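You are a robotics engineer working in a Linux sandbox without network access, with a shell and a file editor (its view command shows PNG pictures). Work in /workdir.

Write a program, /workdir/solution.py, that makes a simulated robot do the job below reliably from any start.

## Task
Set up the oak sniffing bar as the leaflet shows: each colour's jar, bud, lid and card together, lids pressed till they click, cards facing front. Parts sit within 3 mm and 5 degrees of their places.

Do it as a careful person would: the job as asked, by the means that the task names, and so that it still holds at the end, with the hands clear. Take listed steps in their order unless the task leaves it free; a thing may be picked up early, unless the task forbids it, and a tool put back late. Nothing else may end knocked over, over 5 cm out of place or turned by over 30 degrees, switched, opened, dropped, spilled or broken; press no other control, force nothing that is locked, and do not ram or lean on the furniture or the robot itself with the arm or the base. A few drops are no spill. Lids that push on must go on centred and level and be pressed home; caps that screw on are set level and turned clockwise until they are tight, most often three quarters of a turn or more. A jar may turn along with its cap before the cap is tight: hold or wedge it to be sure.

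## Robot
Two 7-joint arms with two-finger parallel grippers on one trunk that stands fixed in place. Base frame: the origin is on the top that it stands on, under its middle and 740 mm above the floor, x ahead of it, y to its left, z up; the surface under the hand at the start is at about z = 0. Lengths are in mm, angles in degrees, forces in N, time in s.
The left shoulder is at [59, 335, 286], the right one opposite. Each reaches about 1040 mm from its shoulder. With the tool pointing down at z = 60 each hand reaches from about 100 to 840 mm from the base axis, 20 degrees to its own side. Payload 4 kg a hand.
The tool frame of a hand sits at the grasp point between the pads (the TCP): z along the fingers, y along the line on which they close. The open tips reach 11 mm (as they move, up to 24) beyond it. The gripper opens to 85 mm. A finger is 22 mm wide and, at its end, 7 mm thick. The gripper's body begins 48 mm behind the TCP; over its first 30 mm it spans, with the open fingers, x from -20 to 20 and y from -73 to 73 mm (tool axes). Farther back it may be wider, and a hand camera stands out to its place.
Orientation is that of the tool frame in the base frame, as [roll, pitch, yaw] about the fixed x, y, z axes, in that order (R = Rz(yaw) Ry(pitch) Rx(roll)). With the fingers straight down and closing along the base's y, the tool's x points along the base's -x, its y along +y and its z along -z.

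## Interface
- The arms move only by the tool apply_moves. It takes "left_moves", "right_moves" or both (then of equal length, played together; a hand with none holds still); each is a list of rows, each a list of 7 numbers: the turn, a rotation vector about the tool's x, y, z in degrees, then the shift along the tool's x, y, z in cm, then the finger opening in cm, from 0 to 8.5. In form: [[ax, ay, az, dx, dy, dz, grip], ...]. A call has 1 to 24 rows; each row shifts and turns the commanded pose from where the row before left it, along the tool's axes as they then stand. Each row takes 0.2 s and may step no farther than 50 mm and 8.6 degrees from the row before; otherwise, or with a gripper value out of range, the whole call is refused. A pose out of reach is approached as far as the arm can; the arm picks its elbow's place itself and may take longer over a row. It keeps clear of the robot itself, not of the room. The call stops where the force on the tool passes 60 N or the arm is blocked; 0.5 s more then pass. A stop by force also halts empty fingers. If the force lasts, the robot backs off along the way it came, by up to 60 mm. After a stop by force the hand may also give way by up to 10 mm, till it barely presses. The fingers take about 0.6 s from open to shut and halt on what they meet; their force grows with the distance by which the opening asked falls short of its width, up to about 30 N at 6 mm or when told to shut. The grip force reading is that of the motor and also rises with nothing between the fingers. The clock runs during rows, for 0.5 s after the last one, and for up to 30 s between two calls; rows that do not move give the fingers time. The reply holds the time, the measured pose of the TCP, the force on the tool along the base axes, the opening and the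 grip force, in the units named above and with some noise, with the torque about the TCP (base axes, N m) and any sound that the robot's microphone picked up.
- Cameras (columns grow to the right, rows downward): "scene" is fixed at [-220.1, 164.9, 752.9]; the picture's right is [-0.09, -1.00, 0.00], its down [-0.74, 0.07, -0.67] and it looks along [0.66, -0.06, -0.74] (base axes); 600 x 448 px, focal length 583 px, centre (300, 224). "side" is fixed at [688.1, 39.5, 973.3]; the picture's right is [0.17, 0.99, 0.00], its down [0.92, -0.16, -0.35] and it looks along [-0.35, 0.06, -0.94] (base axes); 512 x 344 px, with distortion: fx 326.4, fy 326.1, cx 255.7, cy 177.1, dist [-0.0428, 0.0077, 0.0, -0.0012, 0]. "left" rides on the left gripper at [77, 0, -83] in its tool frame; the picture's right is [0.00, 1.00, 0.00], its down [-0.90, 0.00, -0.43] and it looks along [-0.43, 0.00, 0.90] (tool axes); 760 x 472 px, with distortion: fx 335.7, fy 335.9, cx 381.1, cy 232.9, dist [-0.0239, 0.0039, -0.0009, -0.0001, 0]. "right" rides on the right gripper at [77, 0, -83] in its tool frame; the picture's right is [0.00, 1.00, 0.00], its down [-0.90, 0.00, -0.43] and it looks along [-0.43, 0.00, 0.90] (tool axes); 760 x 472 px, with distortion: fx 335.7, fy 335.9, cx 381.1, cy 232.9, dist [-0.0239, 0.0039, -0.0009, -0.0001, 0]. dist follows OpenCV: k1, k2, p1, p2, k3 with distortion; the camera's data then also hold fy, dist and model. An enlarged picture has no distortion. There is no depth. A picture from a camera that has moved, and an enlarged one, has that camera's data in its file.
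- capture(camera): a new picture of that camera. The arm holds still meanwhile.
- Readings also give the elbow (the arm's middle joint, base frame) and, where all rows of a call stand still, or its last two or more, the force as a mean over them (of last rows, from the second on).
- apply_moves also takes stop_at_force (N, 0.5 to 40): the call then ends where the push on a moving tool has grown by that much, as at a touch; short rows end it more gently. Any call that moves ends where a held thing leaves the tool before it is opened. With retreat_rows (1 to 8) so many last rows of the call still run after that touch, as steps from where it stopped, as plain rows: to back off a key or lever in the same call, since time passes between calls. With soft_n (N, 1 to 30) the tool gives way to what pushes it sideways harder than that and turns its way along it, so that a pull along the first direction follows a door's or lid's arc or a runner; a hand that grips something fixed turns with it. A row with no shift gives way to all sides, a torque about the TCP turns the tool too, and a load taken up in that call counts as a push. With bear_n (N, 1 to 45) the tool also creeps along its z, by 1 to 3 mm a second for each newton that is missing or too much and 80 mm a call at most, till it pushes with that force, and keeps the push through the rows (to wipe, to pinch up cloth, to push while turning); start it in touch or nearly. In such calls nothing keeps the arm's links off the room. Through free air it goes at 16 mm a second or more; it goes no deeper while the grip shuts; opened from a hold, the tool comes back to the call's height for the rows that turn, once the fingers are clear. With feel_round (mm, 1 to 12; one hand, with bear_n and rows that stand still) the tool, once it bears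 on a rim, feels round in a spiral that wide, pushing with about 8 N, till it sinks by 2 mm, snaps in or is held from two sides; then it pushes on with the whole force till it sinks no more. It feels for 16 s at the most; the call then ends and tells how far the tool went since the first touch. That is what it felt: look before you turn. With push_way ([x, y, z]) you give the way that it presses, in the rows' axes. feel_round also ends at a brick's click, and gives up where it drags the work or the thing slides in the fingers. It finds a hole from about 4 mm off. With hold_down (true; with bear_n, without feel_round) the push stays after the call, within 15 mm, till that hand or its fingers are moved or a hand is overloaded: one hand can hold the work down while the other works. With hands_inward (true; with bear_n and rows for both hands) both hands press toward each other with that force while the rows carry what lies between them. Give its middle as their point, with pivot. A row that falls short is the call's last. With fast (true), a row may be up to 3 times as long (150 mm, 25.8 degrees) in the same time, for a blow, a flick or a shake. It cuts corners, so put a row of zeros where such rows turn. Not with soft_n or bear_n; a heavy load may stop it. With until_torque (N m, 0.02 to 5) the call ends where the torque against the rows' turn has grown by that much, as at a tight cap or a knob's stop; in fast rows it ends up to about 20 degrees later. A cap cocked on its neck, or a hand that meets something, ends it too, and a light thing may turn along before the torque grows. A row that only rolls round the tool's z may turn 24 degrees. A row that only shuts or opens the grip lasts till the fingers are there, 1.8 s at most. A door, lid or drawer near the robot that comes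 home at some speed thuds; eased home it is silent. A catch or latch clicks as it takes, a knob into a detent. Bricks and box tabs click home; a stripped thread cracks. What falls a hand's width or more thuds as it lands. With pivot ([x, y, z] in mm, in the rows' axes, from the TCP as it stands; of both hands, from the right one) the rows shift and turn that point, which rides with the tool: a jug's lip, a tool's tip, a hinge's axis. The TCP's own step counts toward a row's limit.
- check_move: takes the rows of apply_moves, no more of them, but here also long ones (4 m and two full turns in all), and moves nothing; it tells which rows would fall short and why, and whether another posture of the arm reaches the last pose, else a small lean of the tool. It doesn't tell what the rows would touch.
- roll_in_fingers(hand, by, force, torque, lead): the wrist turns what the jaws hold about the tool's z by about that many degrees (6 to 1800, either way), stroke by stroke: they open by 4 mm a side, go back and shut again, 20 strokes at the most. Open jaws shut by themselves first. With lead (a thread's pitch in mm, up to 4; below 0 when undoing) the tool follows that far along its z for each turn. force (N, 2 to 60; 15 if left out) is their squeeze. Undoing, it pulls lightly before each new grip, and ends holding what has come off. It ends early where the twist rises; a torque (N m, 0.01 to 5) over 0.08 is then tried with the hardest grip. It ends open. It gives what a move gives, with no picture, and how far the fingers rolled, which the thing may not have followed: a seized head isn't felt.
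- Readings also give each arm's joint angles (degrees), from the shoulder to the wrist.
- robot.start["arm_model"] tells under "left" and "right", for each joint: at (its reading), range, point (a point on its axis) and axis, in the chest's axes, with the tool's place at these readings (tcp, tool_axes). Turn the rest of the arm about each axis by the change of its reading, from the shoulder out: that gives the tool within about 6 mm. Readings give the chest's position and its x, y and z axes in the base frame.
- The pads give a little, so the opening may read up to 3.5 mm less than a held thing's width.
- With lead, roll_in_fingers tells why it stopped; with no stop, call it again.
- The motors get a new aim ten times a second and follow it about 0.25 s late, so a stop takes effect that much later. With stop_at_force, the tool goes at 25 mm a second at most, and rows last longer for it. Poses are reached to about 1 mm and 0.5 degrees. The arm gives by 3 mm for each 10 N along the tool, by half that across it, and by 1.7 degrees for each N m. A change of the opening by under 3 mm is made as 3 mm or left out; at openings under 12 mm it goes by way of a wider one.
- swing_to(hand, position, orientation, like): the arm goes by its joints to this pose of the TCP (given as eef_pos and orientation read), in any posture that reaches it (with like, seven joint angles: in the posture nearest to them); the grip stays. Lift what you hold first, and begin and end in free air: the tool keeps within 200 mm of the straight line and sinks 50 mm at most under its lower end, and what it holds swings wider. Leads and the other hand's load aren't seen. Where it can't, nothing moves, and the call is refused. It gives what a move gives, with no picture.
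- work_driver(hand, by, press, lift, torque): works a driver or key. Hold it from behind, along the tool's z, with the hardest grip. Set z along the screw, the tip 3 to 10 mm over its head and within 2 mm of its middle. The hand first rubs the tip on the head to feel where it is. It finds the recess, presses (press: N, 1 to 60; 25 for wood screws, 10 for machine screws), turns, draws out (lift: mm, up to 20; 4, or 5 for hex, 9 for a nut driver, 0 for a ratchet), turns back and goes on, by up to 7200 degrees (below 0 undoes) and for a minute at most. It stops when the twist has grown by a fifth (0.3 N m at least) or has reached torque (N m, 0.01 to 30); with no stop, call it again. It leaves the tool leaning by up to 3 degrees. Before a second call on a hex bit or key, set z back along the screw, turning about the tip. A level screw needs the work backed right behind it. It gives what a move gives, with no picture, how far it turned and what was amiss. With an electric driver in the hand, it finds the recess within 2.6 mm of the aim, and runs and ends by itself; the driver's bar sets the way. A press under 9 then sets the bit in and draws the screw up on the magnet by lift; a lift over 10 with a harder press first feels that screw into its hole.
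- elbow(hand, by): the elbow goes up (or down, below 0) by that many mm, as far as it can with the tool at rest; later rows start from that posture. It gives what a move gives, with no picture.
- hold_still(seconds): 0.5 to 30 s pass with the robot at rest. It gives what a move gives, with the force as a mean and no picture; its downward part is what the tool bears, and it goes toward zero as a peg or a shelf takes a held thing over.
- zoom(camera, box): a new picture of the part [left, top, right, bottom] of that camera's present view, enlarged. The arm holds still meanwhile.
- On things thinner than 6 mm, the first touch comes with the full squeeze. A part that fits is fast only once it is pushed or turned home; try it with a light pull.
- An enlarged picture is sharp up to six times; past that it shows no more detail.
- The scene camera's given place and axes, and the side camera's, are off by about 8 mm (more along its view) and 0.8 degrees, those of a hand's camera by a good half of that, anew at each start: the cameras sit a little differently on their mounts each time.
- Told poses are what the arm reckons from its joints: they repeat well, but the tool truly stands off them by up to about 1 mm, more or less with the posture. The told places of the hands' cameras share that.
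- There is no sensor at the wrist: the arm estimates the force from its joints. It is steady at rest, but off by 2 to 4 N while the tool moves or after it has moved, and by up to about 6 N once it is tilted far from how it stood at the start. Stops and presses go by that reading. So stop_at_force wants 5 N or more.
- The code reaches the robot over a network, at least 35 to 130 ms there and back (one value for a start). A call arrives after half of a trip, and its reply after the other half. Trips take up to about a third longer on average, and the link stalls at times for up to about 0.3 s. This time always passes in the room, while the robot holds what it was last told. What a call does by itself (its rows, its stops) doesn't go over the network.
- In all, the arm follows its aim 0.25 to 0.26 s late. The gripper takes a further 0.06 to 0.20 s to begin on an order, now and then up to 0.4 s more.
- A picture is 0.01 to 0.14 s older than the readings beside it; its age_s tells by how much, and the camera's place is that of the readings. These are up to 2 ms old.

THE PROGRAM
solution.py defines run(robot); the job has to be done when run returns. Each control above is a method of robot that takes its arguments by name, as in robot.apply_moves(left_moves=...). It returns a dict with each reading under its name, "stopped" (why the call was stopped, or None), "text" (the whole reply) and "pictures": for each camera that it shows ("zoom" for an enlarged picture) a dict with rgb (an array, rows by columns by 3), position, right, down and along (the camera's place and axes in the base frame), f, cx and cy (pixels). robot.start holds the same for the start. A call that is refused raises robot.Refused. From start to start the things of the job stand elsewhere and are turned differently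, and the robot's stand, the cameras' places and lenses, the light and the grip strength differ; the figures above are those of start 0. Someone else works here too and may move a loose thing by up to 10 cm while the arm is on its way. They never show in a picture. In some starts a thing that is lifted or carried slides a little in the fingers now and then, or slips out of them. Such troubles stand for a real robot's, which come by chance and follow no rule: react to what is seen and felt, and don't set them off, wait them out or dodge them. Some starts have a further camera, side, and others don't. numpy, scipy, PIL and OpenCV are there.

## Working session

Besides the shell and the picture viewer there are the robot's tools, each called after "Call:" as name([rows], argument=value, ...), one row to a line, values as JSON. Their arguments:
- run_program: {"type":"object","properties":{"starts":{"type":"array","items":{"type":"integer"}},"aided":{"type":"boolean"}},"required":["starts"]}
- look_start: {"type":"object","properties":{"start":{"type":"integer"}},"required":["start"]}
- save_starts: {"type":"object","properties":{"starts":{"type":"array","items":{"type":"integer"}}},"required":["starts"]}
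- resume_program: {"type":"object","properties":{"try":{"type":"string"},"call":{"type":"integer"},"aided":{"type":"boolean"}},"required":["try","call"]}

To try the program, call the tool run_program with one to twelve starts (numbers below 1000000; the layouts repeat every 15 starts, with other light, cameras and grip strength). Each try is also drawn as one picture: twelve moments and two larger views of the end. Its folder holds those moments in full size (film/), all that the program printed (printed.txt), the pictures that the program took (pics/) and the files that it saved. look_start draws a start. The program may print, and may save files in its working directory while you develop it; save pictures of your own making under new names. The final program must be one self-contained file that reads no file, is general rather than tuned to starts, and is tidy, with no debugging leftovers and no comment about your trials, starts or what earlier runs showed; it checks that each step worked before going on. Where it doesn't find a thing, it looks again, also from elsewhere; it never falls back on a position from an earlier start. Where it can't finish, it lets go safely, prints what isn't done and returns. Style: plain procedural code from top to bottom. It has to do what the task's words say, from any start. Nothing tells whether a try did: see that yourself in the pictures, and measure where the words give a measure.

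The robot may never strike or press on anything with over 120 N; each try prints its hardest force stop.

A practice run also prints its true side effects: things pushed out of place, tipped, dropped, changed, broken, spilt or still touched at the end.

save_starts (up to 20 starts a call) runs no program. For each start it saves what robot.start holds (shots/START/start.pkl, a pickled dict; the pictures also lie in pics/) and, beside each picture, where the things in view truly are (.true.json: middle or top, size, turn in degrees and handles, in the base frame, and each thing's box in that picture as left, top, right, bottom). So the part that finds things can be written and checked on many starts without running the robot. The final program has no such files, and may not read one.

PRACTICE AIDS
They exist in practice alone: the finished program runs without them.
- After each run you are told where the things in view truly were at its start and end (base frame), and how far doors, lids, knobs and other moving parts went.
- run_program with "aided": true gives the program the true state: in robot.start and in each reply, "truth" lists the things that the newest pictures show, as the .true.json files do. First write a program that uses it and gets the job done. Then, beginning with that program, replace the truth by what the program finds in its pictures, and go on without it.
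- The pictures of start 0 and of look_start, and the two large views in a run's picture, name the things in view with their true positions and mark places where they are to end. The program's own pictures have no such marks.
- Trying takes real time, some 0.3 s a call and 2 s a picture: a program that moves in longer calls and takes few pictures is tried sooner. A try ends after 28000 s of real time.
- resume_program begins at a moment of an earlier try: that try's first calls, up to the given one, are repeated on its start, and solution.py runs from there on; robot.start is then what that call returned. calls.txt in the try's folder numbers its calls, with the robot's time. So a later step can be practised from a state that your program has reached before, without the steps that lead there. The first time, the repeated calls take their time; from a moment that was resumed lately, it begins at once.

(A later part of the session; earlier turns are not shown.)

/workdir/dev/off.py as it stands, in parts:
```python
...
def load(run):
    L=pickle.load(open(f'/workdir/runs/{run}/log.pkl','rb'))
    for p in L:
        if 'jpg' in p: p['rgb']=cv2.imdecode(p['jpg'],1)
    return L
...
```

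```bash
cd /workdir; cat dev/p4*.py
```

```text
# ---------------------------------------------------------------- taking a part

def tips_below(opening, pitch):
    """How far the lowest corner of the fingertips lies below the TCP."""
    return finger_reach(opening) * np.cos(np.radians(pitch)) + 11 * abs(np.sin(np.radians(pitch)))


def grasps(kind, place):
    """Hand poses that hold a thing standing at this place."""
    turns = range(0, 360, 15) if kind in ROUND else (0, 180)
    height, along = TIP_HEIGHT[kind], (0, -20, 20) if kind == "flat" else (0,)
    tips = [pose(x, 0, max(height, min(height, 2.5) + 11 * abs(np.sin(np.radians(pitch)))), turn, pitch)
            for x in along for pitch in (0, 10, 20, 30, -10) for turn in turns]
    return [compose(compose(place, tip), pose(0, 0, finger_reach(WIDTH[kind]))) for tip in tips]


def holds(hand, kind):
    """Whether the fingers bear on a part; a bud is held too lightly for that to be felt on the way."""
    return kind == "bud" or abs(reading(hand, "finger_gap") - WIDTH[kind]) < 3 and reading(hand, "finger_force") > 0.3


def check_hold(hand):
    if not holds(hand, S.load[hand][0]):
        raise Trouble("it has slipped out of the fingers")


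def reach_for(kind, colour):
    """Brings an open hand right over a part, following it if it was moved; tells the hand and the grip's pose."""
    part = kind, colour
    ignore = [(kind, other) for other in COLOURS] if kind == "card" else [part]
    for _ in range(5):
        place = S.places[part]
        if kind != "flat" and abs(place[2] - BAR_TOP) < 5:
            ignore = [part, ("bar", None), ("holder", None)]
        hands = [hand for hand in usable_hands() if kind == "flat" or polar(hand, seat(*part))[0] > 255]
        hand, goal = approach(grasps(kind, place), OPEN[kind], 90, ignore, hands)
        grasp = compose(inverse(goal), place)
        for _ in range(2):
            S.places[part] = spot(look(hand), kind, colour)
            if np.linalg.norm((S.places[part] - place)[:3]) > 12 or abs(wrap(S.places[part][3] - place[3])) > 20:
                break
            goal = compose(S.places[part], inverse(grasp))
            settle(hand, raised(goal, HEIGHT[kind] - TIP_HEIGHT[kind] + 16))
        else:
            return hand, goal
    raise Trouble("it does not stay in its place")


def feel_ground(hand, goal):
    """Lowers the open fingers on both sides of a bud until they touch; tells the height of what it lies on."""
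    lower(hand, goal[2] - 14, 6, 3)
    ground = hand_pose(hand)[2] - tips_below(S.opening[hand], goal[4])
    return ground + TRAY_FLOOR - TRAY_RIM if abs(ground - TRAY_RIM) < 2 else ground


def keeps_hold(hand):
    """Raises a pinched bud a little and waits; tells whether the fingers still bear on it."""
    shift(hand, raised(hand_pose(hand), 5), 3)
    command("hold_still", seconds=3)
    return reading(hand, "finger_force") > 0.45


def pinch(hand, ground):
    """Lines a bud up gently, and grips it a little tighter each time until it holds; tells the hand's pose.

    Once a bud has slipped out of the grip on its shoulders, buds are taken by their sides.
    """
    goal, (height, widest, narrowest) = hand_pose(hand), S.bud_grip
    shift(hand, raised(goal, 4.5), 4)
    set_opening(hand, 28, 24.8, 27.2, 24, 27.2, 23.2, 26.4, 22.4, 26)
    lean = abs(goal[4]) / (12 if S.bud_grip == BY_SHOULDERS else 6)
    goal[2] = ground + height - lean + tips_below(widest, goal[4])
    settle(hand, goal, across=1, up=0.3)
    for opening in np.arange(widest, narrowest, -0.125):
        set_opening(hand, opening + 3.2, opening)
        if reading(hand, "finger_force") > 1.15 or opening < narrowest + 0.13:
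            grip = hand_pose(hand)
            if keeps_hold(hand):
                return grip
            if S.bud_grip == BY_SHOULDERS:
                break
            shift(hand, goal, 2)
            set_opening(hand, 26)
            settle(hand, goal, across=1, up=0.3)
    S.bud_grip = BY_SIDES
    raise Trouble("it slips out of the fingers")


def fetch(kind, colour):
    """Picks a part up; tells with which hand."""
    hand, goal = reach_for(kind, colour)
    place = S.places[kind, colour]
    if kind == "bud":
        ground = feel_ground(hand, goal)
        if ground > place[2] + 7:
            S.awkward.append((hand, goal))
            raise Trouble("the fingers met something")
        if abs(ground - place[2]) > 2:
            place[2] = ground
            lift(hand, 30)
            hand, goal = reach_for(kind, colour)
            place, ground = S.places[kind, colour], feel_ground(hand, goal)
        place[2] = ground
        S.origin = pinch(hand, ground)
    else:
        if lower(hand, goal[2], 8) > 3:
            S.awkward.append((hand, goal))
            raise Trouble("the fingers met something")
        set_opening(hand, 0)
        if not holds(hand, kind):
            raise Trouble("the grip missed")
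        S.origin = hand_pose(hand)
    S.first_grasp = compose(inverse(S.origin), place)
    if kind in ("bud", "flat"):
        S.first_grasp[[1, 3]] = 0, 180 * round(S.first_grasp[3] / 180)
    S.load[hand] = kind, S.first_grasp
    del S.places[kind, colour]
    S.lifted.add((kind, colour))
    lift(hand, 40)
    check_hold(hand)
    return hand


def hand_over(giver, colour, face):
    """Passes a card that is held by its edges to the other hand, which takes it by its top; tells that hand."""
    taker = "left" if giver == "right" else "right"
    meeting = pose(380, 0, 380, 90 * SIDE[taker], -45)
    printed_side = meeting if face == colour else compose(meeting, pose(0, 0, 3, 0, 0, 180))
    for turn in (0, 180):
        offer = compose(compose(meeting, pose(0, 0, 0, turn)), inverse(S.load[giver][1]))
        settle(*approach([offer], WIDTH["flat"], 0, [], [giver]))
        check_hold(giver)
        S.active = taker
        unwind(taker)
        approach([compose(printed_side, pose(130, 0, 15, 0, 90))], 36, 0, [], [taker])
        views, ends = [look(taker)], (printed_side, compose(printed_side, pose(0, 0, 0, 180)))
        upright, upside_down = (refine(views, "flat", colour, end, (2, 5, 5, 1, 7, 2))[0] for end in ends)
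        if upright > max(upside_down, 0.6):
            break
    else:
        raise Trouble("its heading is not seen")
    place = fit(views, "flat", colour, printed_side, (3, 3, 3, 3, 6, 2), (14, 8, 4, 3, 2))[0]
    card = compose(place, pose(-HEIGHT["card"] / 2, 0, 1.5, -90, 0, -90))
    before = approach([compose(grip, pose(0, 0, 55)) for grip in grasps("card", card)[:2]], 36, 0, [], [taker])[1]
    settle(taker, before)
    grip = compose(before, pose(0, 0, -55))
    shift(taker, grip, 10, stop_at_force=8)
    set_opening(taker, 0)
    if not holds(taker, "card"):
        set_opening(taker, 36)
        shift(taker, before)
        raise Trouble("the other hand's grip missed")
    S.first_grasp = compose(inverse(grip), card)
    S.load[giver], S.load[taker] = None, ("card", S.first_grasp)
    S.origin = compose(pose(*S.origin[:2]), inverse(S.first_grasp))
    set_opening(giver, 85)
    shift(giver, compose(hand_pose(giver), pose(0, 0, 70)))
    park(giver)
    return taker


# ---------------------------------------------------------------- setting a part in

def aim(hand, kind, colour, height):
    """Brings the held part to so much above its seat, by pictures that show both; tells the hand's pose at the seat."""
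    for _ in range(5):
        check_hold(hand)
        view = look(hand)
        refit_bar(view)
        if kind != "bud":
            refit_load(view, colour)
        now, target = compose(hand_pose(hand), S.load[hand][1]), seat(kind, colour)
        if kind in ROUND:
            target[3] = now[3]
        elif kind == "bud":
            target[3] += 180 * round(wrap(now[3] - target[3]) / 180)
        goal = compose(target, inverse(S.load[hand][1]))
        error = raised(target, height) - now
        if np.hypot(*error[:2]) < 0.6 and abs(error[2]) < 3 and abs(wrap(error[3])) < 0.5:
            break
        settle(hand, raised(goal, height), S.load[hand][1][:3], 0.4)
    return goal


def carry(hand, kind, colour):
    turns = range(0, 360, 15) if kind in ROUND else (0, 180) if kind == "bud" else (0,)
    options = [compose(seat(kind, colour) + pose(0, 0, 0, turn), inverse(S.load[hand][1])) for turn in turns]
    approach(options, WIDTH[kind], ENTRY[kind] + 45, [(other, colour) for other in SEATS], [hand])


def insert(hand, kind, colour):
    """Lowers the held part onto its seat, at last by feeling round for the way in; tells the hand's pose there."""
    for feel in (False, False, True, True, True):
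        goal = aim(hand, kind, colour, ENTRY[kind] + 8)
        if lower(hand, goal[2] - 4, 8, 3) > 4 + ENTRY[kind] / 2 and feel:
            play(hand, [[0] * 7] * 2, bear_n=6, feel_round=3)
        check_hold(hand)
        if (left := hand_pose(hand)[2] - goal[2]) < ENTRY[kind] / 2:
            return raised(goal, left)
        lift(hand, 10)
    raise Trouble("it does not go in")


def insert_bud(hand, colour):
    """Lowers a bud to just above the jar's floor, or as far as the fingers fit in; tells the hand's pose there."""
    for _ in range(5):
        goal = raised(aim(hand, "bud", colour, ENTRY["bud"] + 8), 1.1)
        if S.bud_grip == BY_SIDES:
            goal[2] = JAR_RIM - 4.5 + tips_below(S.opening[hand], goal[4])
        if lower(hand, goal[2] + 2, 8, 3) < 4:
            return goal
        lift(hand, 10)
    raise Trouble("it does not go in")


def let_go_of_bud(hand, grip):
    """The jar leaves the fingers little room to open, so they narrow again once they are off the bud."""
    settle(hand, grip, across=0.7, up=0.4)
    set_opening(hand, S.opening[hand] + 3.2)
    lift(hand, 3.5)
    set_opening(hand, S.opening[hand] - 3.2)


def let_go_of_card(hand, colour, grip, back):
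    """Rests a card against the back of its slot with a slight lean, and eases the grip before it opens."""
    slot = seat("card", colour)
    leaning = compose(compose(slot, pose(0, back, 0, 0, 0, -1)), compose(inverse(slot), grip))
    shift(hand, raised(leaning, 3), 3)
    shift(hand, leaning, 1.5)
    set_opening(hand, 1.9)
    shift(hand, raised(leaning, -0.6), 1.5)
    set_opening(hand, 30)
    S.checked -= {("card", other) for other in COLOURS}


def put(hand, kind, colour):
    carry(hand, kind, colour)
    grip = insert_bud(hand, colour) if kind == "bud" else insert(hand, kind, colour)
    S.load[hand], S.places[kind, colour] = None, seat(kind, colour)
    if kind == "card":
        let_go_of_card(hand, colour, grip, 0.4)
    elif kind == "bud":
        let_go_of_bud(hand, grip)
    else:
        set_opening(hand, OPEN[kind])
    lift(hand, 60)


def over_jar(colour, aside, height):
    """Upright poses of a shut hand, turned along the bar, with its fingertips so high above a jar's floor."""
    tips = pose(aside, 0, height + finger_reach(0))
    return [compose(seat("bud", colour) + pose(0, 0, 0, turn), tips) for turn in (0, 180)]


def slide_bud(colour, place, depth):
    """Bears lightly on a bud with the shut fingertips, and slides it from this place in its jar to the middle."""
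    hand, goal = approach(over_jar(colour, 0, HEIGHT["bud"] - depth), 0, 45, [(other, colour) for other in SEATS])
    offset = pose(*axes(seat("bud", colour))[:2] @ place[:3])
    start = goal + offset / max(oval(place, *ROOM_IN_JAR), 1)
    settle(hand, raised(start, 20))
    if lower(hand, start[2] + 4, 6, 3) < 3:
        shift(hand, start, 0.7)
    else:
        start[2] = hand_pose(hand)[2]
    shift(hand, start - offset - pose(0, 0, 0, np.clip(place[3], -30, 30)), 1)
    lift(hand, 25, 5)


def centre_bud(colour):
    """Looks into a jar from above, and slides the bud, a little more firmly each time, until it lies in the middle."""
    for depth in np.arange(1.4, 3, 0.25):
        view = look(approach(over_jar(colour, 55, 56), 0, 0, [])[0])
        refit_bar(view)
        place = bud_in_jar(look_closer(view, seat("bud", colour)), colour)
        if np.hypot(*place[:2]) < 1.7 and abs(place[3]) < 3.5:
            return S.checked.add(("bud", colour))
        slide_bud(colour, place, depth)
    raise Trouble("it does not stay in the middle of its jar")


def straighten(colour):
    """Looks at a card in its slot from the front, and stands it up anew for as long as it tips over."""
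    hand, grip = approach(grasps("card", seat("card", colour)), 30, 45, [("card", colour)])
    grasp = compose(inverse(grip), seat("card", colour))
    for back in (0.8, 1.3, 0, 0.4) * 4:
        shift(hand, compose(compose(seat("card", colour), pose(0, -18, 40)), inverse(grasp)))
        view = look(hand)
        refit_bar(view)
        if abs(top_offset(view, colour)) < 4.6:
            return S.checked.add(("card", colour))
        grip = compose(seat("card", colour), inverse(grasp))
        settle(hand, raised(grip, 35))
        if lower(hand, grip[2], 8) > 3:
            raise Trouble("the fingers met something")
        set_opening(hand, 0)
        if not holds(hand, "card"):
            S.done.remove(("card", colour))
            raise Trouble("it is not in its slot")
        let_go_of_card(hand, colour, raised(grip, hand_pose(hand)[2] - grip[2]), back)
        lift(hand, 40)
    raise Trouble("it does not stay upright")


def sits(view, kind, colour):
    """Tells whether a jar or a lid is in the middle of its seat."""
    place = measure(view, kind, colour, seat(kind, colour), 12)
    if place is None:
        raise Trouble("it is not seen in its seat")
    S.places[kind, colour] = place
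    return np.hypot(*to_local(seat(kind, colour), place[:3])[:2]) < 2.3


def press(colour):
    """Presses a lid down with both fingertips, harder each time, until it clicks."""
    options = [seat("lid", colour) + pose(0, 0, 16 + finger_reach(38), turn) for turn in range(0, 360, 15)]
    hand, goal = approach(options, 38, 30, [(other, colour) for other in SEATS])
    refit_bar(look(hand))
    goal[:2] = seat("lid", colour)[:2]
    settle(hand, raised(goal, 8))
    if 1 < lower(hand, goal[2] - 3, 6, 2) < 6.5:
        for force in (15, 25, 35, 45):
            if S.clicks == 0:
                play(hand, [[0, 0, 0, 0, 0, 0, 3.8]] * 5, bear_n=force)
    lift(hand, 50)
    if S.clicks == 0:
        raise Trouble("it does not click")


# ---------------------------------------------------------------- the job

def set_up(kind, colour):
    """Brings a part from where it is into its seat, and checks it there."""
    if (kind, colour) in S.places:
        hand = fetch(kind, colour)
    elif kind == "card" and (kind, colour) in S.lifted and (face := find_fallen(colour)):
        hand = hand_over(fetch("flat", face), colour, face)
    else:
        return find_again(kind, colour)
    S.clicks = 0
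    put(hand, kind, colour)
    view = look(hand)
    refit_bar(view)
    if kind == "bud" and not holds_bud(view, colour):
        raise Trouble("it is not seen in its jar")
    if kind in ROUND and not sits(view, kind, colour):
        return
    if kind == "lid":
        press(colour)
    del S.places[kind, colour]
    S.done.add((kind, colour))
    if kind == "card":
        straighten(colour)


def free_hand():
    """Sets down what the hand still holds, if it can where it was taken from, opens the fingers and rises."""
    hand = next((hand for hand in SIDE if S.load[hand]), S.active)
    use(hand)
    if S.load[hand] and holds(hand, S.load[hand][0]):
        kind = S.load[hand][0]
        with suppress(Trouble):
            approach([S.origin], WIDTH[kind], 40, [("holder", None), *[("card", colour) for colour in COLOURS]], [hand])
            settle(hand, raised(S.origin, 25))
        lower(hand, S.origin[2] + 2 * (kind == "bud"), 6, 3)
    if S.opening[hand] < OPEN["card"] or S.load[hand]:
        set_opening(hand, min(reading(hand, "finger_gap") + 18, 85))
    S.load[hand] = None
    lift(hand, 60)


def attempt(subject, step, *arguments):
    """Takes a step; after a trouble it says so and frees the hand. Tells whether the step went through."""
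    try:
        step(*arguments)
        return True
    except Trouble as trouble:
        print(f"Trouble with the {subject}: {trouble}")
    with suppress(Trouble):
        free_hand()
    return False


def due(kind, colour):
    """Whether a part is still to be set up and what it rests in or covers is there."""
    needs = {"bud": "jar", "lid": "bud"}
    return (kind, colour) not in S.done and (kind not in needs or (needs[kind], colour) in S.done)


def run(robot):
    S.robot, S.readings, S.active, S.clicks, S.bud_grip = robot, robot.start, "right", 0, BY_SHOULDERS
    S.opening, S.load, S.mount = dict.fromkeys(SIDE, 85), dict.fromkeys(SIDE), dict.fromkeys(SIDE, pose())
    S.places, S.lifted, S.done, S.checked, S.awkward = {}, set(), set(), set(), []
    finish = {"bud": centre_bud, "card": straighten}
    if any(attempt("survey", survey) for _ in range(3)):
        for kind in SEATS:
            for colour in np.repeat(COLOURS, 8).tolist() * 2:
                if due(kind, colour) and not attempt(f"{colour} {kind}", set_up, kind, colour):
                    S.places.pop((kind, colour), None)
            for colour in COLOURS * {"bud": 2, "card": 5}.get(kind, 0):
                if (kind, colour) in S.done - S.checked:
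                    attempt(f"{colour} {kind}", finish[kind], colour)
    attempt("arm", park, S.active)
    for kind in SEATS:
        for colour in COLOURS:
            if (kind, colour) not in S.done:
                print(f"Not done: the {colour} {kind} is not set in")
            elif kind in finish and (kind, colour) not in S.checked:
                print(f"Not done: the {colour} {kind} is set in, but not seen to sit true")
```

```bash
cd /workdir; cat dev/t19.py; cat dev/hook.py; cat dev/spy.py; cat dev/pinches.py; ls runs | tail -8; cat dev/judge.py
```

```text
import sys,pickle,glob; sys.path.insert(0,'/workdir')
import numpy as np, cv2
from solution import *
import solution as s
D=[]
for run in sorted(glob.glob('runs/0[679]*/log.pkl')):
    if run<'runs/069': continue
    L=pickle.load(open(run,'rb'))
    for i,q in enumerate(L):
        if not q['zoom'] or not L[i-1]['tag'].startswith('top'): continue
        c=L[i-1]['tag'].split()[1]; t=q['truth'][c+' bud']; b=q['truth']['oak jar bar']
        p=dict(q); p['rgb']=cv2.imdecode(p['jpg'],1); S.mount={p['cam']:p['mount']}; S.places=q['places']; v=view_of(p,p['cam'])
        st=seat('bud',c); r=s._bij(v,c)
        g=np.arange(-24,24.1,0.2); pts=lattice(g,g,[12]).reshape(len(g),len(g),3)
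        patch=sample(balanced(p['rgb'].astype(np.float32)),project(v,to_world(st,pts)))
        tb=compose(true_pose('bar',None,q['truth']),pose(station(c),*SEATS['bud']))
        D.append(dict(run=run[5:-8],n=q['n'],c=c,patch=patch.astype(np.float16),est=r,xy=to_local(tb,t['centre'])[:2],yaw=wrap(t['yaw']-st[3]),tilt=t['tilt'],eye=to_local(st,camera(v)[:3])))
pickle.dump(D,open('dev/t19.pkl','wb')); print(len(D))
seen=set(); ims=[]
for d in D[::-1]:
    if (d['run'],d['c']) in seen: continue
    seen.add((d['run'],d['c']))
    M=cv2.getRotationMatrix2D((120+d['est'][1]*5,120+d['est'][0]*5),-d['yaw'],1); M[:,2]-=np.array([d['est'][1],d['est'][0]])*5
    im=d['patch'].astype(np.float32); im=(np.clip(im/np.percentile(im[60:180,80:160],99),0,1)*255).astype(np.uint8)[...,::-1]
    im=cv2.warpAffine(im,M,(241,241))[20:221,50:191].copy(); cv2.line(im,(70,0),(70,200),(255,255,255),1)
    cv2.putText(im,'%s t%d e%d'%(d['run'][9:],d['tilt'],wrap(2*(d['yaw']-d['est'][3]))/2),(2,12),0,.45,(255,255,255),1); ims.append((d['tilt']//30,im))
ims=[i for _,i in sorted(ims[:44],key=lambda x:x[0])]
while len(ims)%11: ims.append(ims[0]*0)
cv2.imwrite('dev/m1.png',np.vstack([np.hstack(ims[i:i+11]) for i in range(0,len(ims),11)]))


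import pickle, time, inspect
np.set_printoptions(suppress=True,precision=2,linewidth=200)
LOG=[]; CALLS=[]; TRUE={}; COUNT={}
_command=command
def command(name,**a):
    r=_command(name,**a); COUNT[name]=COUNT.get(name,0)+1; COUNT['n']=COUNT.get('n',0)+1
    for t in r.get('truth') or []: TRUE[t['name']]=t
    if name in('capture','zoom'):
        p=dict(r['pictures'][a['camera'] if name=='capture' else 'zoom']); h=a['camera']
        p.update(cam=h,tag=getattr(S,'tag',''),zoom=name=='zoom',truth=dict(TRUE),n=COUNT['n'],mount=getattr(S,'mount',{}).get(h),places=dict(S.places),done=set(S.done))
        if h in SIDE: p.update(hand=hand_pose(h),gap=reading(h,'finger_gap'),load=S.load[h])
        p['jpg']=cv2.imencode('.jpg',p.pop('rgb'),[cv2.IMWRITE_JPEG_QUALITY,97,cv2.IMWRITE_JPEG_SAMPLING_FACTOR,cv2.IMWRITE_JPEG_SAMPLING_FACTOR_444])[1]
        LOG.append(p)
    h=getattr(S,'active','right'); R=S.readings
    CALLS.append('%d %s %s %s gap %.1f/%.1f ask %.1f F%s q%s %s %s %s'%(COUNT['n'],'<'.join(f.function for f in inspect.stack(0)[2:6]),h[0],hand_pose(h).round(1),reading(h,'finger_gap'),reading(h,'finger_force'),S.opening[h],reading(h,'ft_force'),[int(q) for q in reading(h,'joint angles')],(r.get('stopped') or '')[:60],r.get('heard') or '',r['text'][:150].replace('\n',' ') if name=='check_move' else ''))
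    if name=='check_move': S.why=r['text']
    elif r.get('stopped') and ('stop_at_force' not in a or 'left the' in r['stopped']) and (any(S.load.values()) or 'left the' not in r['stopped']): print('  !! stopped',COUNT['n'],r['stopped'][:70])
    if r.get('heard') not in(None,'snap'): print('  heard',COUNT['n'],r['heard'])
    return r
NAMES={'jar':'%s sniffing jar','bud':'%s bud','lid':'%s lens lid','card':'%s name card','bar':'oak jar bar','holder':'card holder','leaflet':'leaflet'}
def true_pose(kind,colour=None,T=None):
    n=NAMES[kind]; t=(T or TRUE).get(n%colour if colour else n)
    return None if t is None else pose(*t['centre'][:2],t['foot_top_z'][0],t['yaw'])
def save_log(): pickle.dump(LOG,open('log.pkl','wb')); open('trace.txt','w').write('\n'.join(CALLS))


import inspect
OUT=[]
def say(*a): OUT.append(' '.join(str(x) for x in a))
def note(*a): print('TROUBLE',COUNT['n'],*a); say('TROUBLE',COUNT['n'],*a)
def tr(k,c): return TRUE.get(NAMES[k]%c if c else NAMES[k])
def off(k,c):
    t=tr(k,c)
    if not t or true_pose('bar') is None: return None
    s=compose(true_pose('bar'),pose(station(c),*SEATS[k])); d=to_local(s,t['centre'])-[0,0,HEIGHT[k]/2]
    return d,wrap(2*(t['yaw']-s[3]))/2,t['tilt']
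def fmt(o): return '?' if o is None else '%.0f,%.0f,%.0f y%d t%d'%(*o[0],o[1],o[2])
LAST={}
def watch():
    for n,t in TRUE.items():
        o=LAST.get(n)
        if o and (np.linalg.norm(np.subtract(o['centre'],t['centre']))>3.5 or abs(wrap(o['yaw']-t['yaw']))>6) and n!=getattr(S,'cur','') and ('name card' not in n or np.linalg.norm(np.subtract(o['centre'],t['centre']))>11):
            print('  MOVED',COUNT['n'],n,'by %.0f'%np.linalg.norm(np.subtract(o['centre'],t['centre'])),'z%d t%d'%(t['centre'][2],t['tilt']))
        LAST[n]=t
_look=look
def look(hand):
    S.tag=inspect.stack()[1].function; v=_look(hand); watch(); return v
_survey=survey
def survey():
    _survey()
    for (k,c),p in S.places.items():
        t=true_pose(k,c)
        if t is not None and (np.linalg.norm((p-t)[:2])>9 or k in('bar','card') and abs(wrap(p[3]-t[3]))>5): say('  survey',k,c,(p-t)[:4].round(0))
    say('survey pictures',COUNT['capture'])
_unwind=unwind
def unwind(hand):
    if inspect.stack()[1].function!='survey': print('  unwind',COUNT['n'],inspect.stack()[2].function,hand)
    _unwind(hand)
_kh=keeps_hold
def keeps_hold(hand):
    f=reading(hand,'finger_force'); r=_kh(hand); S.info='a%.1f f%.1f p%d f%.1f'%(S.opening[hand],f,hand_pose(hand)[4],reading(hand,'finger_force')); say('grip',COUNT['n'],S.info); return r
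_fetch=fetch
def fetch(k,c):
    S.info=''; S.cur=''; h=_fetch(k,c); S.cur=NAMES[k]%c if k in NAMES else ''; say('fetched',k,c,h,COUNT['n']); return h
_lower=lower
def lower(hand,z,force,step=4):
    r=_lower(hand,z,force,step)
    if inspect.stack()[1].function.startswith('insert'):
        say('entry',COUNT['n'],S.load[hand][0],round(r,1))
        if S.load[hand][0]=='bud': S.info+=' f%.1f'%reading(hand,'finger_force')
        if r>=(4 if S.load[hand][0]=='bud' else 4+ENTRY[S.load[hand][0]]/2): print('  blocked',COUNT['n'],S.load[hand][0],round(r,1))
    return r
_sits=sits
def sits(v,k,c):
    r=None
    try:
        r=_sits(v,k,c); return r
    finally:
        o=off(k,c)
        if not r or o and abs(o[0]).max()>2.3: print(k,c[0],fmt(o),COUNT['n'],'' if r else 'REDO')
_holds_bud=holds_bud
def holds_bud(v,c):
    r=_holds_bud(v,c); o=off('bud',c); far=o and np.abs(o[0]).max()>25
    if r or not far or inspect.stack()[1].function=='set_up': (say if r else print)('bud',c[0],fmt(o),S.info,'' if r else 'NOT SEEN')
    return r
_bij=bud_in_jar
def bud_in_jar(v,c):
    r=_bij(v,c); LOG[-2]['tag']='top '+c; o=off('bud',c)
    S.line=getattr(S,'line','')+' [%.0f,%.0f y%d|%s]'%(r[0],r[1],r[3],'%.0f,%.0f y%d'%(o[0][0],o[0][1],o[1]) if o else '?'); return r
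_cb=centre_bud
def centre_bud(c):
    S.line=''; S.cur=NAMES['bud']%c
    try: _cb(c)
    finally: print('C',c[0],S.line,'t%d'%tr('bud',c)['tilt'] if tr('bud',c) else '')
_su=top_offset
CARDS=[]
def top_offset(v,c):
    r=_su(v,c); o=off('card',c)
    say('card',c,COUNT['n'],'%.1f'%r,fmt(o))
    CARDS.append(c[0]+'%.0f '%r if abs(r)<4.6 else c[0])
    if o and abs(r)<4.6 and o[2]>2: print('  CARD?',OUT[-1])
    return r
_fh=free_hand
def free_hand(): print('   at',COUNT['n']); _fh()
_run=run
def run(robot):
    for t in robot.start.get('truth',[]): TRUE[t['name']]=t
    try: _run(robot)
    finally:
        save_log(); open('said.txt','w').write('\n'.join(OUT)); print(''.join(CARDS)); print(COUNT['n'],S.readings['clock'])
import sys,re
for run in sys.argv[1:]:
    print('==',run); cur=[]; 
    for l in open(f'/workdir/runs/{run}/trace.txt'):
        m=re.search(r'gap ([\d.]+)/([\d.]+) ask ([\d.]+)',l); n=l.split()[0]; fn=l.split()[1]
        P=[float(x) for x in re.search(r'\[([^\]]*)\]',l).group(1).split()]
        if fn.startswith('set_opening<pinch') and float(m[3])<25: cur.append((float(m[3]),float(m[2]),P,'!' if 'passed' in l else ''))
        elif 'keeps_hold' in fn.split('<')[0] and cur:
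            print(n,'z%.1f p%d'%(cur[0][2][2],cur[0][2][4]),'a%.1f'%cur[-1][0],''.join(('%x'%min(15,round(c[1]*5)))+c[3] for c in cur),'-> f',m[2]); cur=[]
085_start68
086_start68
087_start68
088_start68
089_start68
090_start68
091_start68
092_start63
import sys,numpy as np
# line: start bar(x y yaw) then per colour: jar(x y) bud(x y yaw) card(x y yaw); lids share the jar's x, y
for line in open(sys.argv[1]):
    v=list(map(float,line.split())); s=int(v[0]); bx,by,a=v[1:4]; c,n=np.cos(np.radians(a)),np.sin(np.radians(a)); out=[]; worst=[0,0]
    for i in range(3):
        w=v[4+8*i:12+8*i]; t=''
        for k,x,y,yaw,y0 in(('j',w[0],w[1],a,-8),('b',*w[2:5],-8),('c',*w[5:8],42)):
            dx,dy=c*(x-bx)+n*(y-by)-(i-1)*96,-n*(x-bx)+c*(y-by)-y0; d=np.hypot(dx,dy); r=(yaw-a+90)%180-90 if k=='b' else (yaw-a+180)%360-180
            worst=[max(worst[0],d),max(worst[1],abs(r))]; t+=' %s%.1f'%(k,d)+('/%d'%r if k!='j' else '')+('!' if d>2.6 or abs(r)>4 else '')
        out.append(t)
    print(s,'|'.join(out),' worst %.1f mm %d deg'%tuple(worst))
```

```bash
cd /workdir; python3 dev/t19.py; python3 - <<'E'
import pickle,numpy as np
D=pickle.load(open('dev/t19.pkl','rb'))
for d in D[-50:]:
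    print(d['run'],d['n'],d['c'][0],d['est'][[0,1,3]].round(1),d['xy'].round(1),round(float(d['yaw']),1),d['tilt'],d['eye'].round(0))
E
```

```text
90
072_start47 433 o [-1.6 -2.4 -1. ] [-0.9 -2.3] 178.4 0 [-18.   0. 160.]
072_start47 446 o [-2.4 -1.6  1. ] [-2.2 -1.7] -179.6 0 [-18.   1. 160.]
072_start47 459 o [-0.4 -0.8 -1. ] [-0.4 -0.9] 178.4 0 [-18.   0. 161.]
072_start47 463 p [ 1.2 -0.   1. ] [ 2.1 -0.9] 0.4 0 [-19.   1. 160.]
075_start18 381 g [-4.  8. 26.] [-3.7  6.6] -153.5 61 [-29.   2. 167.]
075_start18 392 g [ 2.  -1.6 -2. ] [ 0.8 -2.3] -178.5 61 [-30.   2. 167.]
075_start18 403 g [ 0.8 -0.4  1. ] [-0.5 -0.6] -176.5 61 [-29.   1. 166.]
075_start18 407 o [ -4.   -4.8 -14. ] [-3. -5.] -6.5 0 [-29.   0. 167.]
075_start18 418 o [0.4 0.8 5. ] [1.  0.9] 6.5 0 [-29.   1. 167.]
075_start18 429 o [-0.  -0.8 -2. ] [ 1.  -1.4] 1.5 0 [-29.   1. 166.]
075_start18 433 p [0.4 4.4 2. ] [-0.3  5.8] -179.5 0 [-29.   2. 167.]
075_start18 444 p [-1.6 -0.8 -1. ] [-2. -0.] 178.5 0 [-29.   1. 167.]
075_start18 455 p [ 0.8 -0.   0. ] [0.7 0.9] -179.5 0 [-29.   1. 167.]
075_start24 397 g [ 4.8 -3.2 -3. ] [ 3.2 -3.9] 175.7 60 [-26.   3. 172.]
075_start24 410 g [-0.  -0.8 -3. ] [-1.2 -1.3] 179.7 60 [-27.   4. 173.]
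075_start24 414 o [ 0.8 -4.  -3. ] [-0.1 -4. ] 179.7 0 [-26.   2. 172.]
075_start24 427 o [ 0.4 -1.2  1. ] [-0.2 -1.2] -177.3 0 [-26.   2. 173.]
075_start24 431 p [0.4 4.  1. ] [-0.9  4.5] 179.7 0 [-27.   4. 172.]
075_start24 442 p [-2.  -0.4  0. ] [-2.1  0.2] 179.7 0 [-26.   3. 172.]
075_start27 385 g [ 0.8 -0.  -1. ] [0.3 0.3] 0.3 0 [-16.  -2. 152.]
075_start27 389 o [-2. -2. -1.] [-2.4 -2.4] 177.3 120 [-18.  -3. 152.]
075_start27 404 o [ 1.6 -0.   0. ] [ 0.9 -0. ] 177.3 120 [-17.  -3. 152.]
075_start27 408 p [-0.  -4.4 -6. ] [ 0.  -5.1] -2.7 0 [-17.  -3. 152.]
075_start27 423 p [-1.6 -0.8  3. ] [-1.5 -1.2] 3.3 0 [-17.  -3. 152.]
075_start27 436 p [-0.  -1.2  0. ] [-0.1 -1.5] 0.3 0 [-17.  -2. 152.]
075_start49 399 g [2.  5.6 8. ] [1.8 5.1] -173.4 0 [-25.   2. 169.]
075_start49 410 g [-0.  -0.8 -3. ] [-0.3 -1.8] 179.7 0 [-25.   3. 170.]
075_start49 414 o [-2.4  3.6  0. ] [-1.8  3.9] -178.3 0 [-24.   2. 170.]
075_start49 427 o [-0.4 -0.8  0. ] [-0.3 -1.2] -178.3 0 [-25.   3. 170.]
075_start49 431 p [  1.6   4.8 -18. ] [1.2 5.6] 159.7 0 [-23.   3. 170.]
075_start49 443 p [-0.8 -0.8 -3. ] [-0.2 -0.6] 176.7 0 [-25.   3. 170.]
075_start50 305 g [ 0.4  0.4 -4. ] [-0.3 -0.6] 179.7 0 [ 20.   3. 166.]
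075_start50 316 g [-1.6 -0.8  3. ] [-2.2 -1.7] -176.3 0 [ 20.   4. 166.]
075_start50 327 g [-0.4 -0.   1. ] [-0.8 -1.5] -177.3 0 [ 19.   4. 165.]
075_start50 331 o [ 2.8  1.6 -3. ] [1.3 1.1] 178.7 0 [ 20.   5. 166.]
075_start50 342 o [-1.2 -0.4 -2. ] [-2.  -0.3] -178.4 0 [ 20.   4. 165.]
075_start50 346 p [ 5.6  0.4 -2. ] [4.6 1.6] 178.7 0 [ 20.   4. 166.]
075_start50 361 p [-0.  -1.2  0. ] [-0.1 -0. ] -179.4 0 [ 20.   3. 166.]
075_start51 350 g [ 1.2 -1.2  2. ] [ 1.1 -2.4] 0.9 0 [ 23.   0. 167.]
075_start51 354 o [-0.8 -2.   3. ] [-2.  -2.1] -175.1 0 [ 22.   1. 167.]
075_start51 369 o [-0. -0. -1.] [-0.7 -0.6] -178.1 0 [ 22.   0. 167.]
075_start51 373 p [-1.6 -2.   2. ] [-2.2 -1.5] -177.1 0 [ 22.  -0. 166.]
075_start51 384 p [ 0.4 -1.2 -1. ] [-1.5 -0.8] -179.1 0 [ 22.  -1. 167.]
075_start53 305 g [-1.2 -0.8 -2. ] [-1.  -1.2] 178.9 0 [-22.   0. 160.]
075_start53 309 o [-0.  -0.4 -2. ] [ 0.2 -0.6] 179.9 0 [-23.  -0. 159.]
075_start53 313 p [-1.2 -0.   1. ] [-0.6  1. ] 179.9 0 [-23.  -1. 160.]
075_start55 288 g [-0.4  0.8 -1. ] [-0.7  0. ] 179.7 0 [-26.   0. 159.]
075_start55 292 o [ 0.8  0.8 -5. ] [1.9 1. ] -1.3 0 [-25.   1. 161.]
075_start55 303 o [-1.6 -0.4  0. ] [ 0.7 -0.9] 3.7 0 [-26.  -0. 161.]
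075_start55 307 p [-0.8 -1.2 -3. ] [ 0.2 -0.7] -0.3 0 [-25.   0. 161.]
```

View /workdir/dev/m1.png

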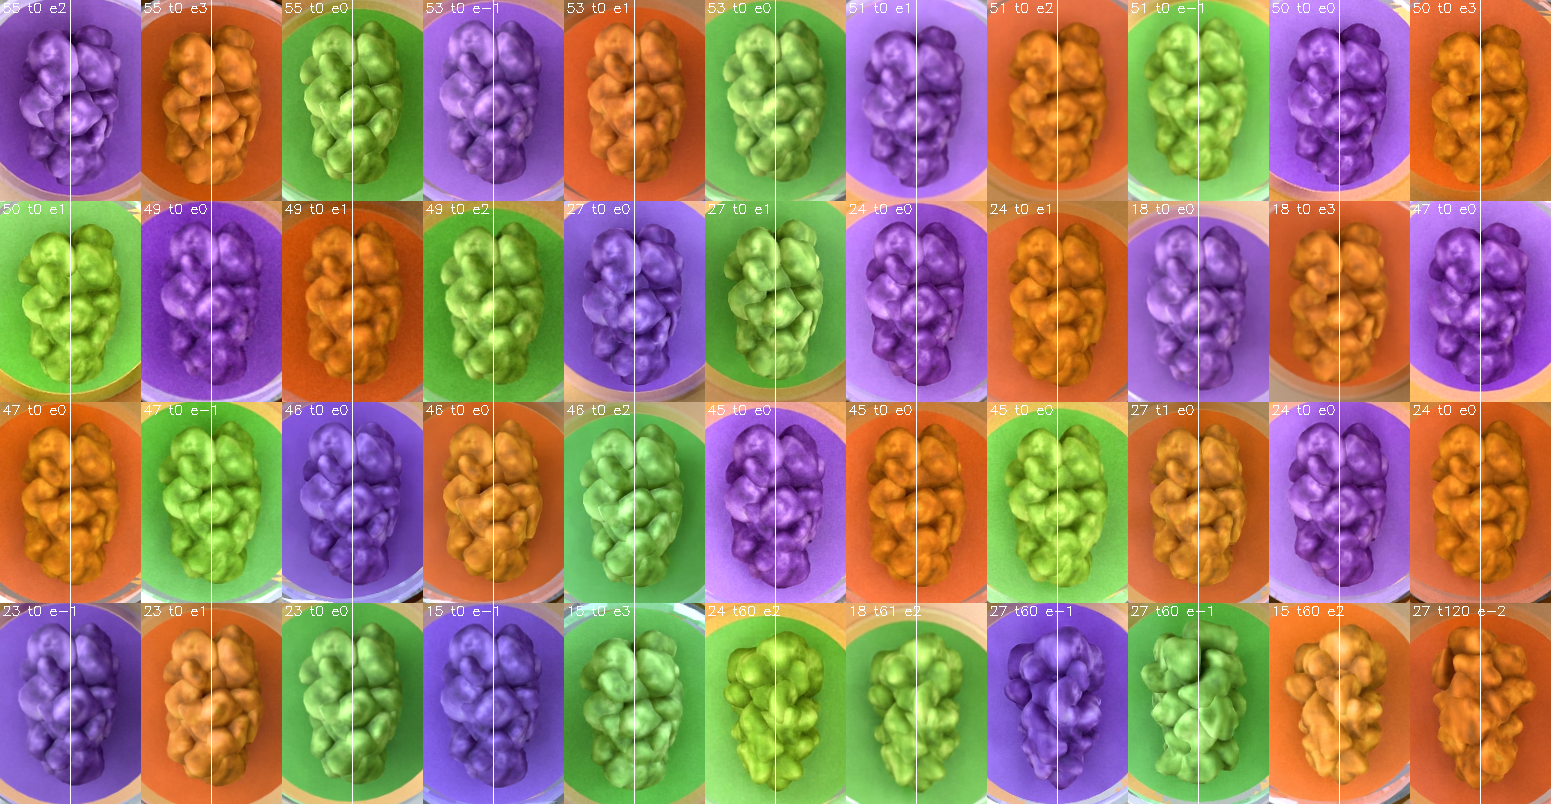

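```bash
cd /workdir; python3 dev/pinches.py $(ls -d runs/0[67]*/trace.txt | sed 's#runs/##; s#/trace.txt##' | awk '$0>="069"') | head -150; ls runs | awk '$0>="075"' | tr '\n' ' '
```

```text
== 069_start44
== 070_start44
== 071_start44
== 072_start15
== 072_start18
== 072_start23
== 072_start24
== 072_start27
== 072_start45
== 072_start46
== 072_start47
== 073_start23
== 074_start15
== 075_start18
195 z45.0 p0 a11.0 000000012022101021448 -> f 0.1
239 z35.7 p0 a20.6 426441447 -> f 0.0
247 z35.4 p0 a20.4 4f -> f 0.1
253 z35.4 p0 a20.2 6 -> f 0.7
296 z35.5 p0 a20.7 42254246 -> f 0.1
308 z36.6 p0 a19.9 2044065 -> f 0.9
361 z35.9 p0 a20.6 401242249 -> f 2.9
== 075_start24
181 z44.9 p0 a11.0 000000000022000211227 -> f 0.0
234 z36.3 p0 a20.0 1024434200221b -> f 0.1
244 z36.8 p0 a19.9 8 -> f 0.0
285 z36.3 p0 a21.4 228 -> f 0.1
292 z35.4 p0 a21.0 019 -> f 0.7
334 z33.7 p0 a20.7 3322422e -> f 1.9
376 z35.4 p0 a20.7 4244234c -> f 1.5
== 075_start27
195 z45.8 p0 a10.4 00000000000200002010222009 -> f 0.8
252 z45.2 p20 a10.1 1001000001000000030001000000 -> f 0.1
301 z35.2 p-10 a20.5 234032242f -> f 2.5
328 z31.9 p0 a21.6 6 -> f 0.9
364 z35.9 p-10 a21.1 4122b -> f 1.6
== 075_start49
197 z45.4 p0 a10.2 000000100000114210003420456 -> f 0.1
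239 z35.8 p0 a21.1 43346 -> f 0.2
250 z36.0 p0 a20.2 020241f -> f 1.5
283 z35.4 p0 a21.4 446 -> f 0.8
318 z36.2 p0 a21.0 242536 -> f 0.4
334 z36.1 p0 a19.9 313344103 -> f 0.4
382 z35.8 p0 a19.9 220010020000002 -> f 0.5
== 075_start50
188 z44.8 p0 a11.2 0000010000000004026 -> f 1.4
228 z44.2 p0 a12.5 000000006 -> f 1.0
274 z44.5 p0 a12.0 0000001002218 -> f 1.2
== 075_start51
226 z44.2 p0 a11.6 000000000046164a -> f 1.5
273 z45.0 p-9 a12.1 000000004408 -> f 0.8
329 z44.7 p0 a11.8 00000000000000a -> f 1.2
== 075_start53
183 z44.9 p0 a12.2 00000310007 -> f 1.3
236 z45.3 p0 a11.9 00000100000007 -> f 1.2
288 z45.0 p0 a11.8 000100100020006 -> f 1.0
== 075_start55
181 z44.9 p0 a10.9 000000000000200000535c -> f 2.1
224 z45.0 p-9 a12.5 00000524a -> f 1.1
264 z45.8 p-10 a12.5 000000008 -> f 1.1
== 076_start51
== 077_start51
== 078_start51
== 079_start51
075_start18 075_start24 075_start27 075_start49 075_start50 075_start51 075_start53 075_start55 076_start51 077_start51 078_start51 079_start51 080_start51 081_start51 082_start51 083_start53 084_start61 084_start62 084_start63 084_start64 084_start65 084_start66 084_start67 084_start68 084_start69 084_start70 084_start71 085_start68 086_start68 087_start68 088_start68 089_start68 090_start68 091_start68 092_start63 
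```

```bash
cd /workdir; cat dev/x11.py; for r in 085 086 087 088 089 090 091; do echo == $r; head -c 1500 runs/${r}_start68/printed.txt; done
```

```text
def _run(robot):
    restore(robot); h='left'; S.active=h; S.opening[h]=0; S.load[h]='card',pose(0,0,-112,180)
    def q(): return hand_pose(h).round(),[int(x) for x in reading(h,'joint angles')]
    def swing(tag,**k):
        a=dict(hand=h,position=[400,330,430],orientation=[180,0,0],like=[0,10,0,70,0,100,0]); a.update(k)
        try: command('swing_to',**a); print(tag,'ok',*q()); return True
        except Trouble as t: print(tag,'refused'); return False
    lift(h,10); print(*q())
    if swing('a') or swing('again'): return
    r=command('elbow',hand=h,by=300); print('elbow',*q(),r['text'][:100])
    if swing('after elbow'): return
    w=route(h,pose(400,330,430,180)); print(bool(w))
    if w: follow(h,w); print(*q())
    if swing('after route') or swing('high',position=[400,330,560]): return
== 085
{'name': 'green bud', 'centre': [208.0, -27.0, 45.0], 'size': [34.0, 22.0, 19.0], 'yaw': 144.0, 'tilt': 0, 'foot_top_z': [35.0, 54.0]}
{'name': 'orange bud', 'centre': [286.0, -83.0, 45.0], 'size': [34.0, 22.0, 19.0], 'yaw': 143.0, 'tilt': 0, 'foot_top_z': [35.0, 54.0]}
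{'name': 'purple bud', 'centre': [366.0, -145.0, 45.0], 'size': [34.0, 22.0, 19.0], 'yaw': -38.0, 'tilt': 0, 'foot_top_z': [35.0, 54.0]}
== 086
{'left_ft_force': [-0.6, -0.9, 0.6], 'left_finger_gap': 68.8, 'left_finger_force': 0.1, 'right_eef_pos': [324.6, -317.5, 48.9], 'right_orientation': [-179.9, -0.2, 46.6], 'right_ft_force': [1.1, -0.3, 0.8], 'right_mean force': [1.01, -0.46, 0.85], 'right_moment': [0.12, 0.26, 0.15], 'right_finger_gap': 10.5, 'right_finger_force': 1.5, 'right_joint angles': [-3.6, 26.7, -7.5, 139.1, 12.6, 14.6, 31.4], 'right_elbow': [248.1, -347.1, 662.0]}
{'name': 'orange bud', 'centre': [325.0, -316.0, 19.0], 'size': [34.0, 22.0, 19.0], 'yaw': 47.0, 'tilt': 0, 'foot_top_z': [9.0, 28.0]}
== 087
{'left_ft_force': [-0.4, -0.6, 0.6], 'left_finger_gap': 68.8, 'left_finger_force': 0.1, 'right_eef_pos': [325.3, -317.8, 44.3], 'right_orientation': [-180.0, -0.3, 46.6], 'right_ft_force': [-0.4, -0.1, 1.1], 'right_moment': [0.02, 0.06, -0.02], 'right_finger_gap': 25.5, 'right_finger_force': 0.0, 'right_joint angles': [-3.3, 27.6, -6.9, 139.4, 12.9, 13.3, 31.2], 'right_elbow': [254.0, -346.0, 658.8], "right joints allow a turn about the tool's z of": [300.0, -210.0]}
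{'name': 'orange bud', 'centre': [324.0, -317.0, 14.0], 'size': [34.0, 22.0, 19.0], 'yaw': 46.0, 'tilt': 0, 'foot_top_z': [4.0, 23.0]}
== 088
224 13.5 13.5 0.0 [-0.7, 0.1, 1.8] 44.2 336.8  
225 13.375 13.5 0.0 [-0.7, 0.1, 2.0] 44.1 338.1  
226 13.25 12.8 0.0 [-1.3, 0.5, 2.3] 44.4 339.5  
227 13.125 12.8 0.1 [-1.3, 0.6, 1.9] 44.3 340.9  
228 13.0 12.8 0.0 [-1.3, 0.4, 1.8] 44.3 342.2  
229 12.875 12.8 0.1 [-1.0, 0.4, 2.1] 44.3 343.6  
230 12.75 12.8 0.1 [-1.4, 0.4, 2.1] 44.3 345.0  
231 12.625 12.8 0.0 [-1.3, 0.4, 2.1] 44.3 346.4  
232 12.5 12.8 0.1 [-0.9, 0.5, 1.9] 44.2 347.8  
233 12.375 12.5 0.7 [-0.6, 0.9, 2.0] 44.3 349.6  
234 12.25 12.5 0.4 [-0.8, 0.7, 2.3] 44.3 351.0  
235 12.125 12.5 0.4 [-0.7, 0.9, 2.0] 44.4 352.4  
236 12.0 12.8 0.2 [-0.5, 0.9, 1.9] 44.4 353.8  
237 11.875 12.0 1.3 [-0.7, 0.8, 2.0] 44.5 355.1  
238 11.75 12.0 1.5 [-1.2, 0.9, 1.6] 44.4 356.5  
239 11.625 12.0 0.4 [-1.0, 1.0, 2.8] 44.7 357.9  
240 11.5 11.5 0.8 [-0.6, 1.3, 2.7] 44.9 359.2  
241 11.375 11.5 0.9 [-0.7, 1.1, 2.3] 44.9 360.6  
242 11.25 11.5 0.0 [-0.5, 1.3, 2.8] 45.2 362.0  
243 11.125 11.5 2.3 [0.5, 1.0, 2.3] 44.6 363.4  
244 11.0 10.5 0.5 [0.1, 1.4, 1.5] 44.6 365.4 stopped in row 4 (right hand): the held thing left the tool; the commanded pose is now the measured one 
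245 10.875 10.8 0.1 [0.1, 1.3, 1.5] 44.6 366.7  
246 10.75 10.8 0.0 [0.0, 1.3, 1.6] 44.6 368.1  
247 10.625 10.8 0.0 [0.1, 1.4, 1.5] 44.6 369.5  
248 10.5 10.8 0.1 [-0.1, 0.7, 1.2] 44.6 370.9  
249 10.375 10.8 0.2 [0.2, 0.9, 1.1] 44.6 372.2  
250 10.25 10.5 1.2 [-0.2, 0.9, 1.2] 44.6 373.6  
== 089
down 25.5 0.1 [0.7, 0.5, 2.9] [325.0, -318.1, 36.0] [-180.0, -0.3, 46.6] 336.2   [([324.0, -317.0, 14.0], 46.0, 0)]
roll 14.8 0.1 [0.6, 0.7, 1.9] [324.3, -317.0, 37.7] [179.8, -0.3, 76.9] 341.7   [([323.0, -316.0, 15.0], 77.0, 33)]
['clock: 341.7', 'fingers rolled: -30.0', 'strokes: 1']
still 14.8 0.3 [0.5, 0.8, 1.9] [324.3, -317.0, 37.6] [179.8, -0.3, 76.9] 344.4   [([323.0, -316.0, 15.0], 77.0, 33)]
up 14.8 0.0 [-0.2, -0.6, 1.7] [324.2, -317.8, 58.3] [179.7, -0.3, 76.9] 345.5   [([308.0, -312.0, 10.0], 77.0, 119)]
still 14.8 0.0 [-0.3, -0.4, 1.5] [323.9, -317.8, 57.9] [179.8, -0.3, 76.9] 350.2   [([308.0, -312.0, 10.0], 77.0, 119)]
== 090
{'eef_pos': [324.8, -317.6, 44.1], 'ft_force': [0.5, 0.3, 1.8], 'finger_gap': 10.8, 'finger_force': 0.6} None
{'name': 'orange bud', 'centre': [325.0, -316.0, 14.0], 'size': [34.0, 22.0, 19.0], 'yaw': 47.0, 'tilt': 0, 'foot_top_z': [4.0, 23.0]}
== 091
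{'eef_pos': [325.0, -317.7, 45.2], 'ft_force': [0.0, 0.8, 2.4], 'finger_gap': 11.5, 'finger_force': 0.3} None
{'name': 'orange bud', 'centre': [325.0, -317.0, 14.0], 'size': [34.0, 22.0, 19.0], 'yaw': 47.0, 'tilt': 0, 'foot_top_z': [4.0, 23.0]}
```

```bash
cd /workdir; wc -l dev/e?.py dev/x*.py | tail -25; grep -n -i "end\b\|ends\|length\|3[345]\.[0-9]" dev/e?.py dev/x*.py | cut -c1-200 | head -30; cat dev/consts.txt | head -60; cat dev/restore.py dev/mkres.py
```

```text
   13 dev/e1.py
   29 dev/e2.py
   27 dev/e3.py
   58 dev/e4.py
   15 dev/e5.py
   25 dev/e6.py
   21 dev/e7.py
   23 dev/e8.py
   14 dev/e9.py
   13 dev/x1.py
   36 dev/x10.py
   14 dev/x11.py
   33 dev/x2.py
   25 dev/x3.py
   21 dev/x4.py
   18 dev/x5.py
   38 dev/x6.py
   34 dev/x7.py
   13 dev/x8.py
   23 dev/x9.py
  493 total
dev/e7.py:18:        D.append(dict(foot=foot,lean=lean,dz=dz,dx=dx,wait=wait,w=ww,F=F,a=a,c=c,d=st()))
dev/x1.py:10:            t0=S.readings['clock']; S.opening[h]=b; r=still(h,2); out.append('%.1f/%.1f'%(reading(h,'finger_gap'),reading(h,'finger_force')))
dev/x2.py:22:            set_opening(h,a+3.2,a); f=reading(h,'finger_force'); fs.append('%d'%round(f*10))
dev/x2.py:26:        if t1[2]<t2[2]+15: out.setdefault((beta,step),[]).append(head+' MISS'); t2=t1; continue
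dev/x2.py:31:        out.setdefault((beta,step),[]).append(head+' f%.1f in%.0f,%.0f,%.0f t%d -> %.0f,%.0f y%d t%d'%(f2,*d1,a1,d[0]-d1[0],d[1],wrap(2*(t2[3]-N[3]))/2,a2))
dev/x3.py:22:        out.setdefault(V,[]).append('F%.0f %s %s'%(F[1],a,b))
dev/x7.py:31:            out.setdefault(mode,[]).append('%s z%.1f F%.0f %s > %s'%(f(o),z,F,f(o2),f(o3)))
dev/x8.py:11:        out.setdefault((back,lean,sink),[]).append('%.0f'%_su(v,colour))
dev/x9.py:23:        lower(h,5,6,3); set_opening(h,84); lift(h,100); show('end')
ROUND = ("jar", "lid")
WIDTH = {"jar": 50, "bud": 21, "lid": 56, "card": 3}
HEIGHT = {"jar": 52, "bud": 19, "lid": 16, "card": 115}
TIP_HEIGHT = {"jar": 25, "bud": 8, "lid": 3, "card": 88}
OPENINGS = {"jar": (68, 0), "bud": (36, 19), "lid": (72, 0), "card": (22, 0)}
ENTRY = {"jar": 11, "bud": 32, "lid": 6, "card": 11}
def restore(robot):
    S.robot,S.readings=robot,robot.start
    S.opening={h:round(reading(h,'finger_gap')) for h in SIDE}; S.load=dict.fromkeys(SIDE); S.places={}; S.done=set()
    S.active=min(SIDE,key=lambda h:abs(hand_pose(h)[1]-50))
    for cam in('scene',S.active): command('capture',camera=cam)
    know()
import sys,pickle,numpy as np
run,call=sys.argv[1],int(sys.argv[2]); O=[p for p in pickle.load(open(f'/workdir/runs/{run}/log.pkl','rb')) if p['n']<=call]
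M={h:[p['mount'] for p in O if p['cam']==h][-1].tolist() for h in('left','right')}; p=O[-1]
ask=[l for l in open(f'/workdir/runs/{run}/trace.txt') if l.startswith(f'{call} ')][0].split('ask ')[1].split()[0]
print(f'''
def restore(robot):
    S.robot,S.readings,S.clicks,S.bud_grip,S.awkward=robot,robot.start,0,BY_SIDES,[]
    S.load=dict.fromkeys(SIDE); S.checked=set(); S.lifted=set(); S.mount={{h:np.array(m) for h,m in {M}.items()}}
    S.places={{k:np.array(v) for k,v in { {k:v.round(2).tolist() for k,v in p['places'].items()} }.items()}}
    S.done={p['done']}
    S.active={p['cam']!r}; S.opening={{k:round(reading(k,'finger_gap')) for k in SIDE}}; S.opening[S.active]={ask}
'''.replace('np.str_',''))
```

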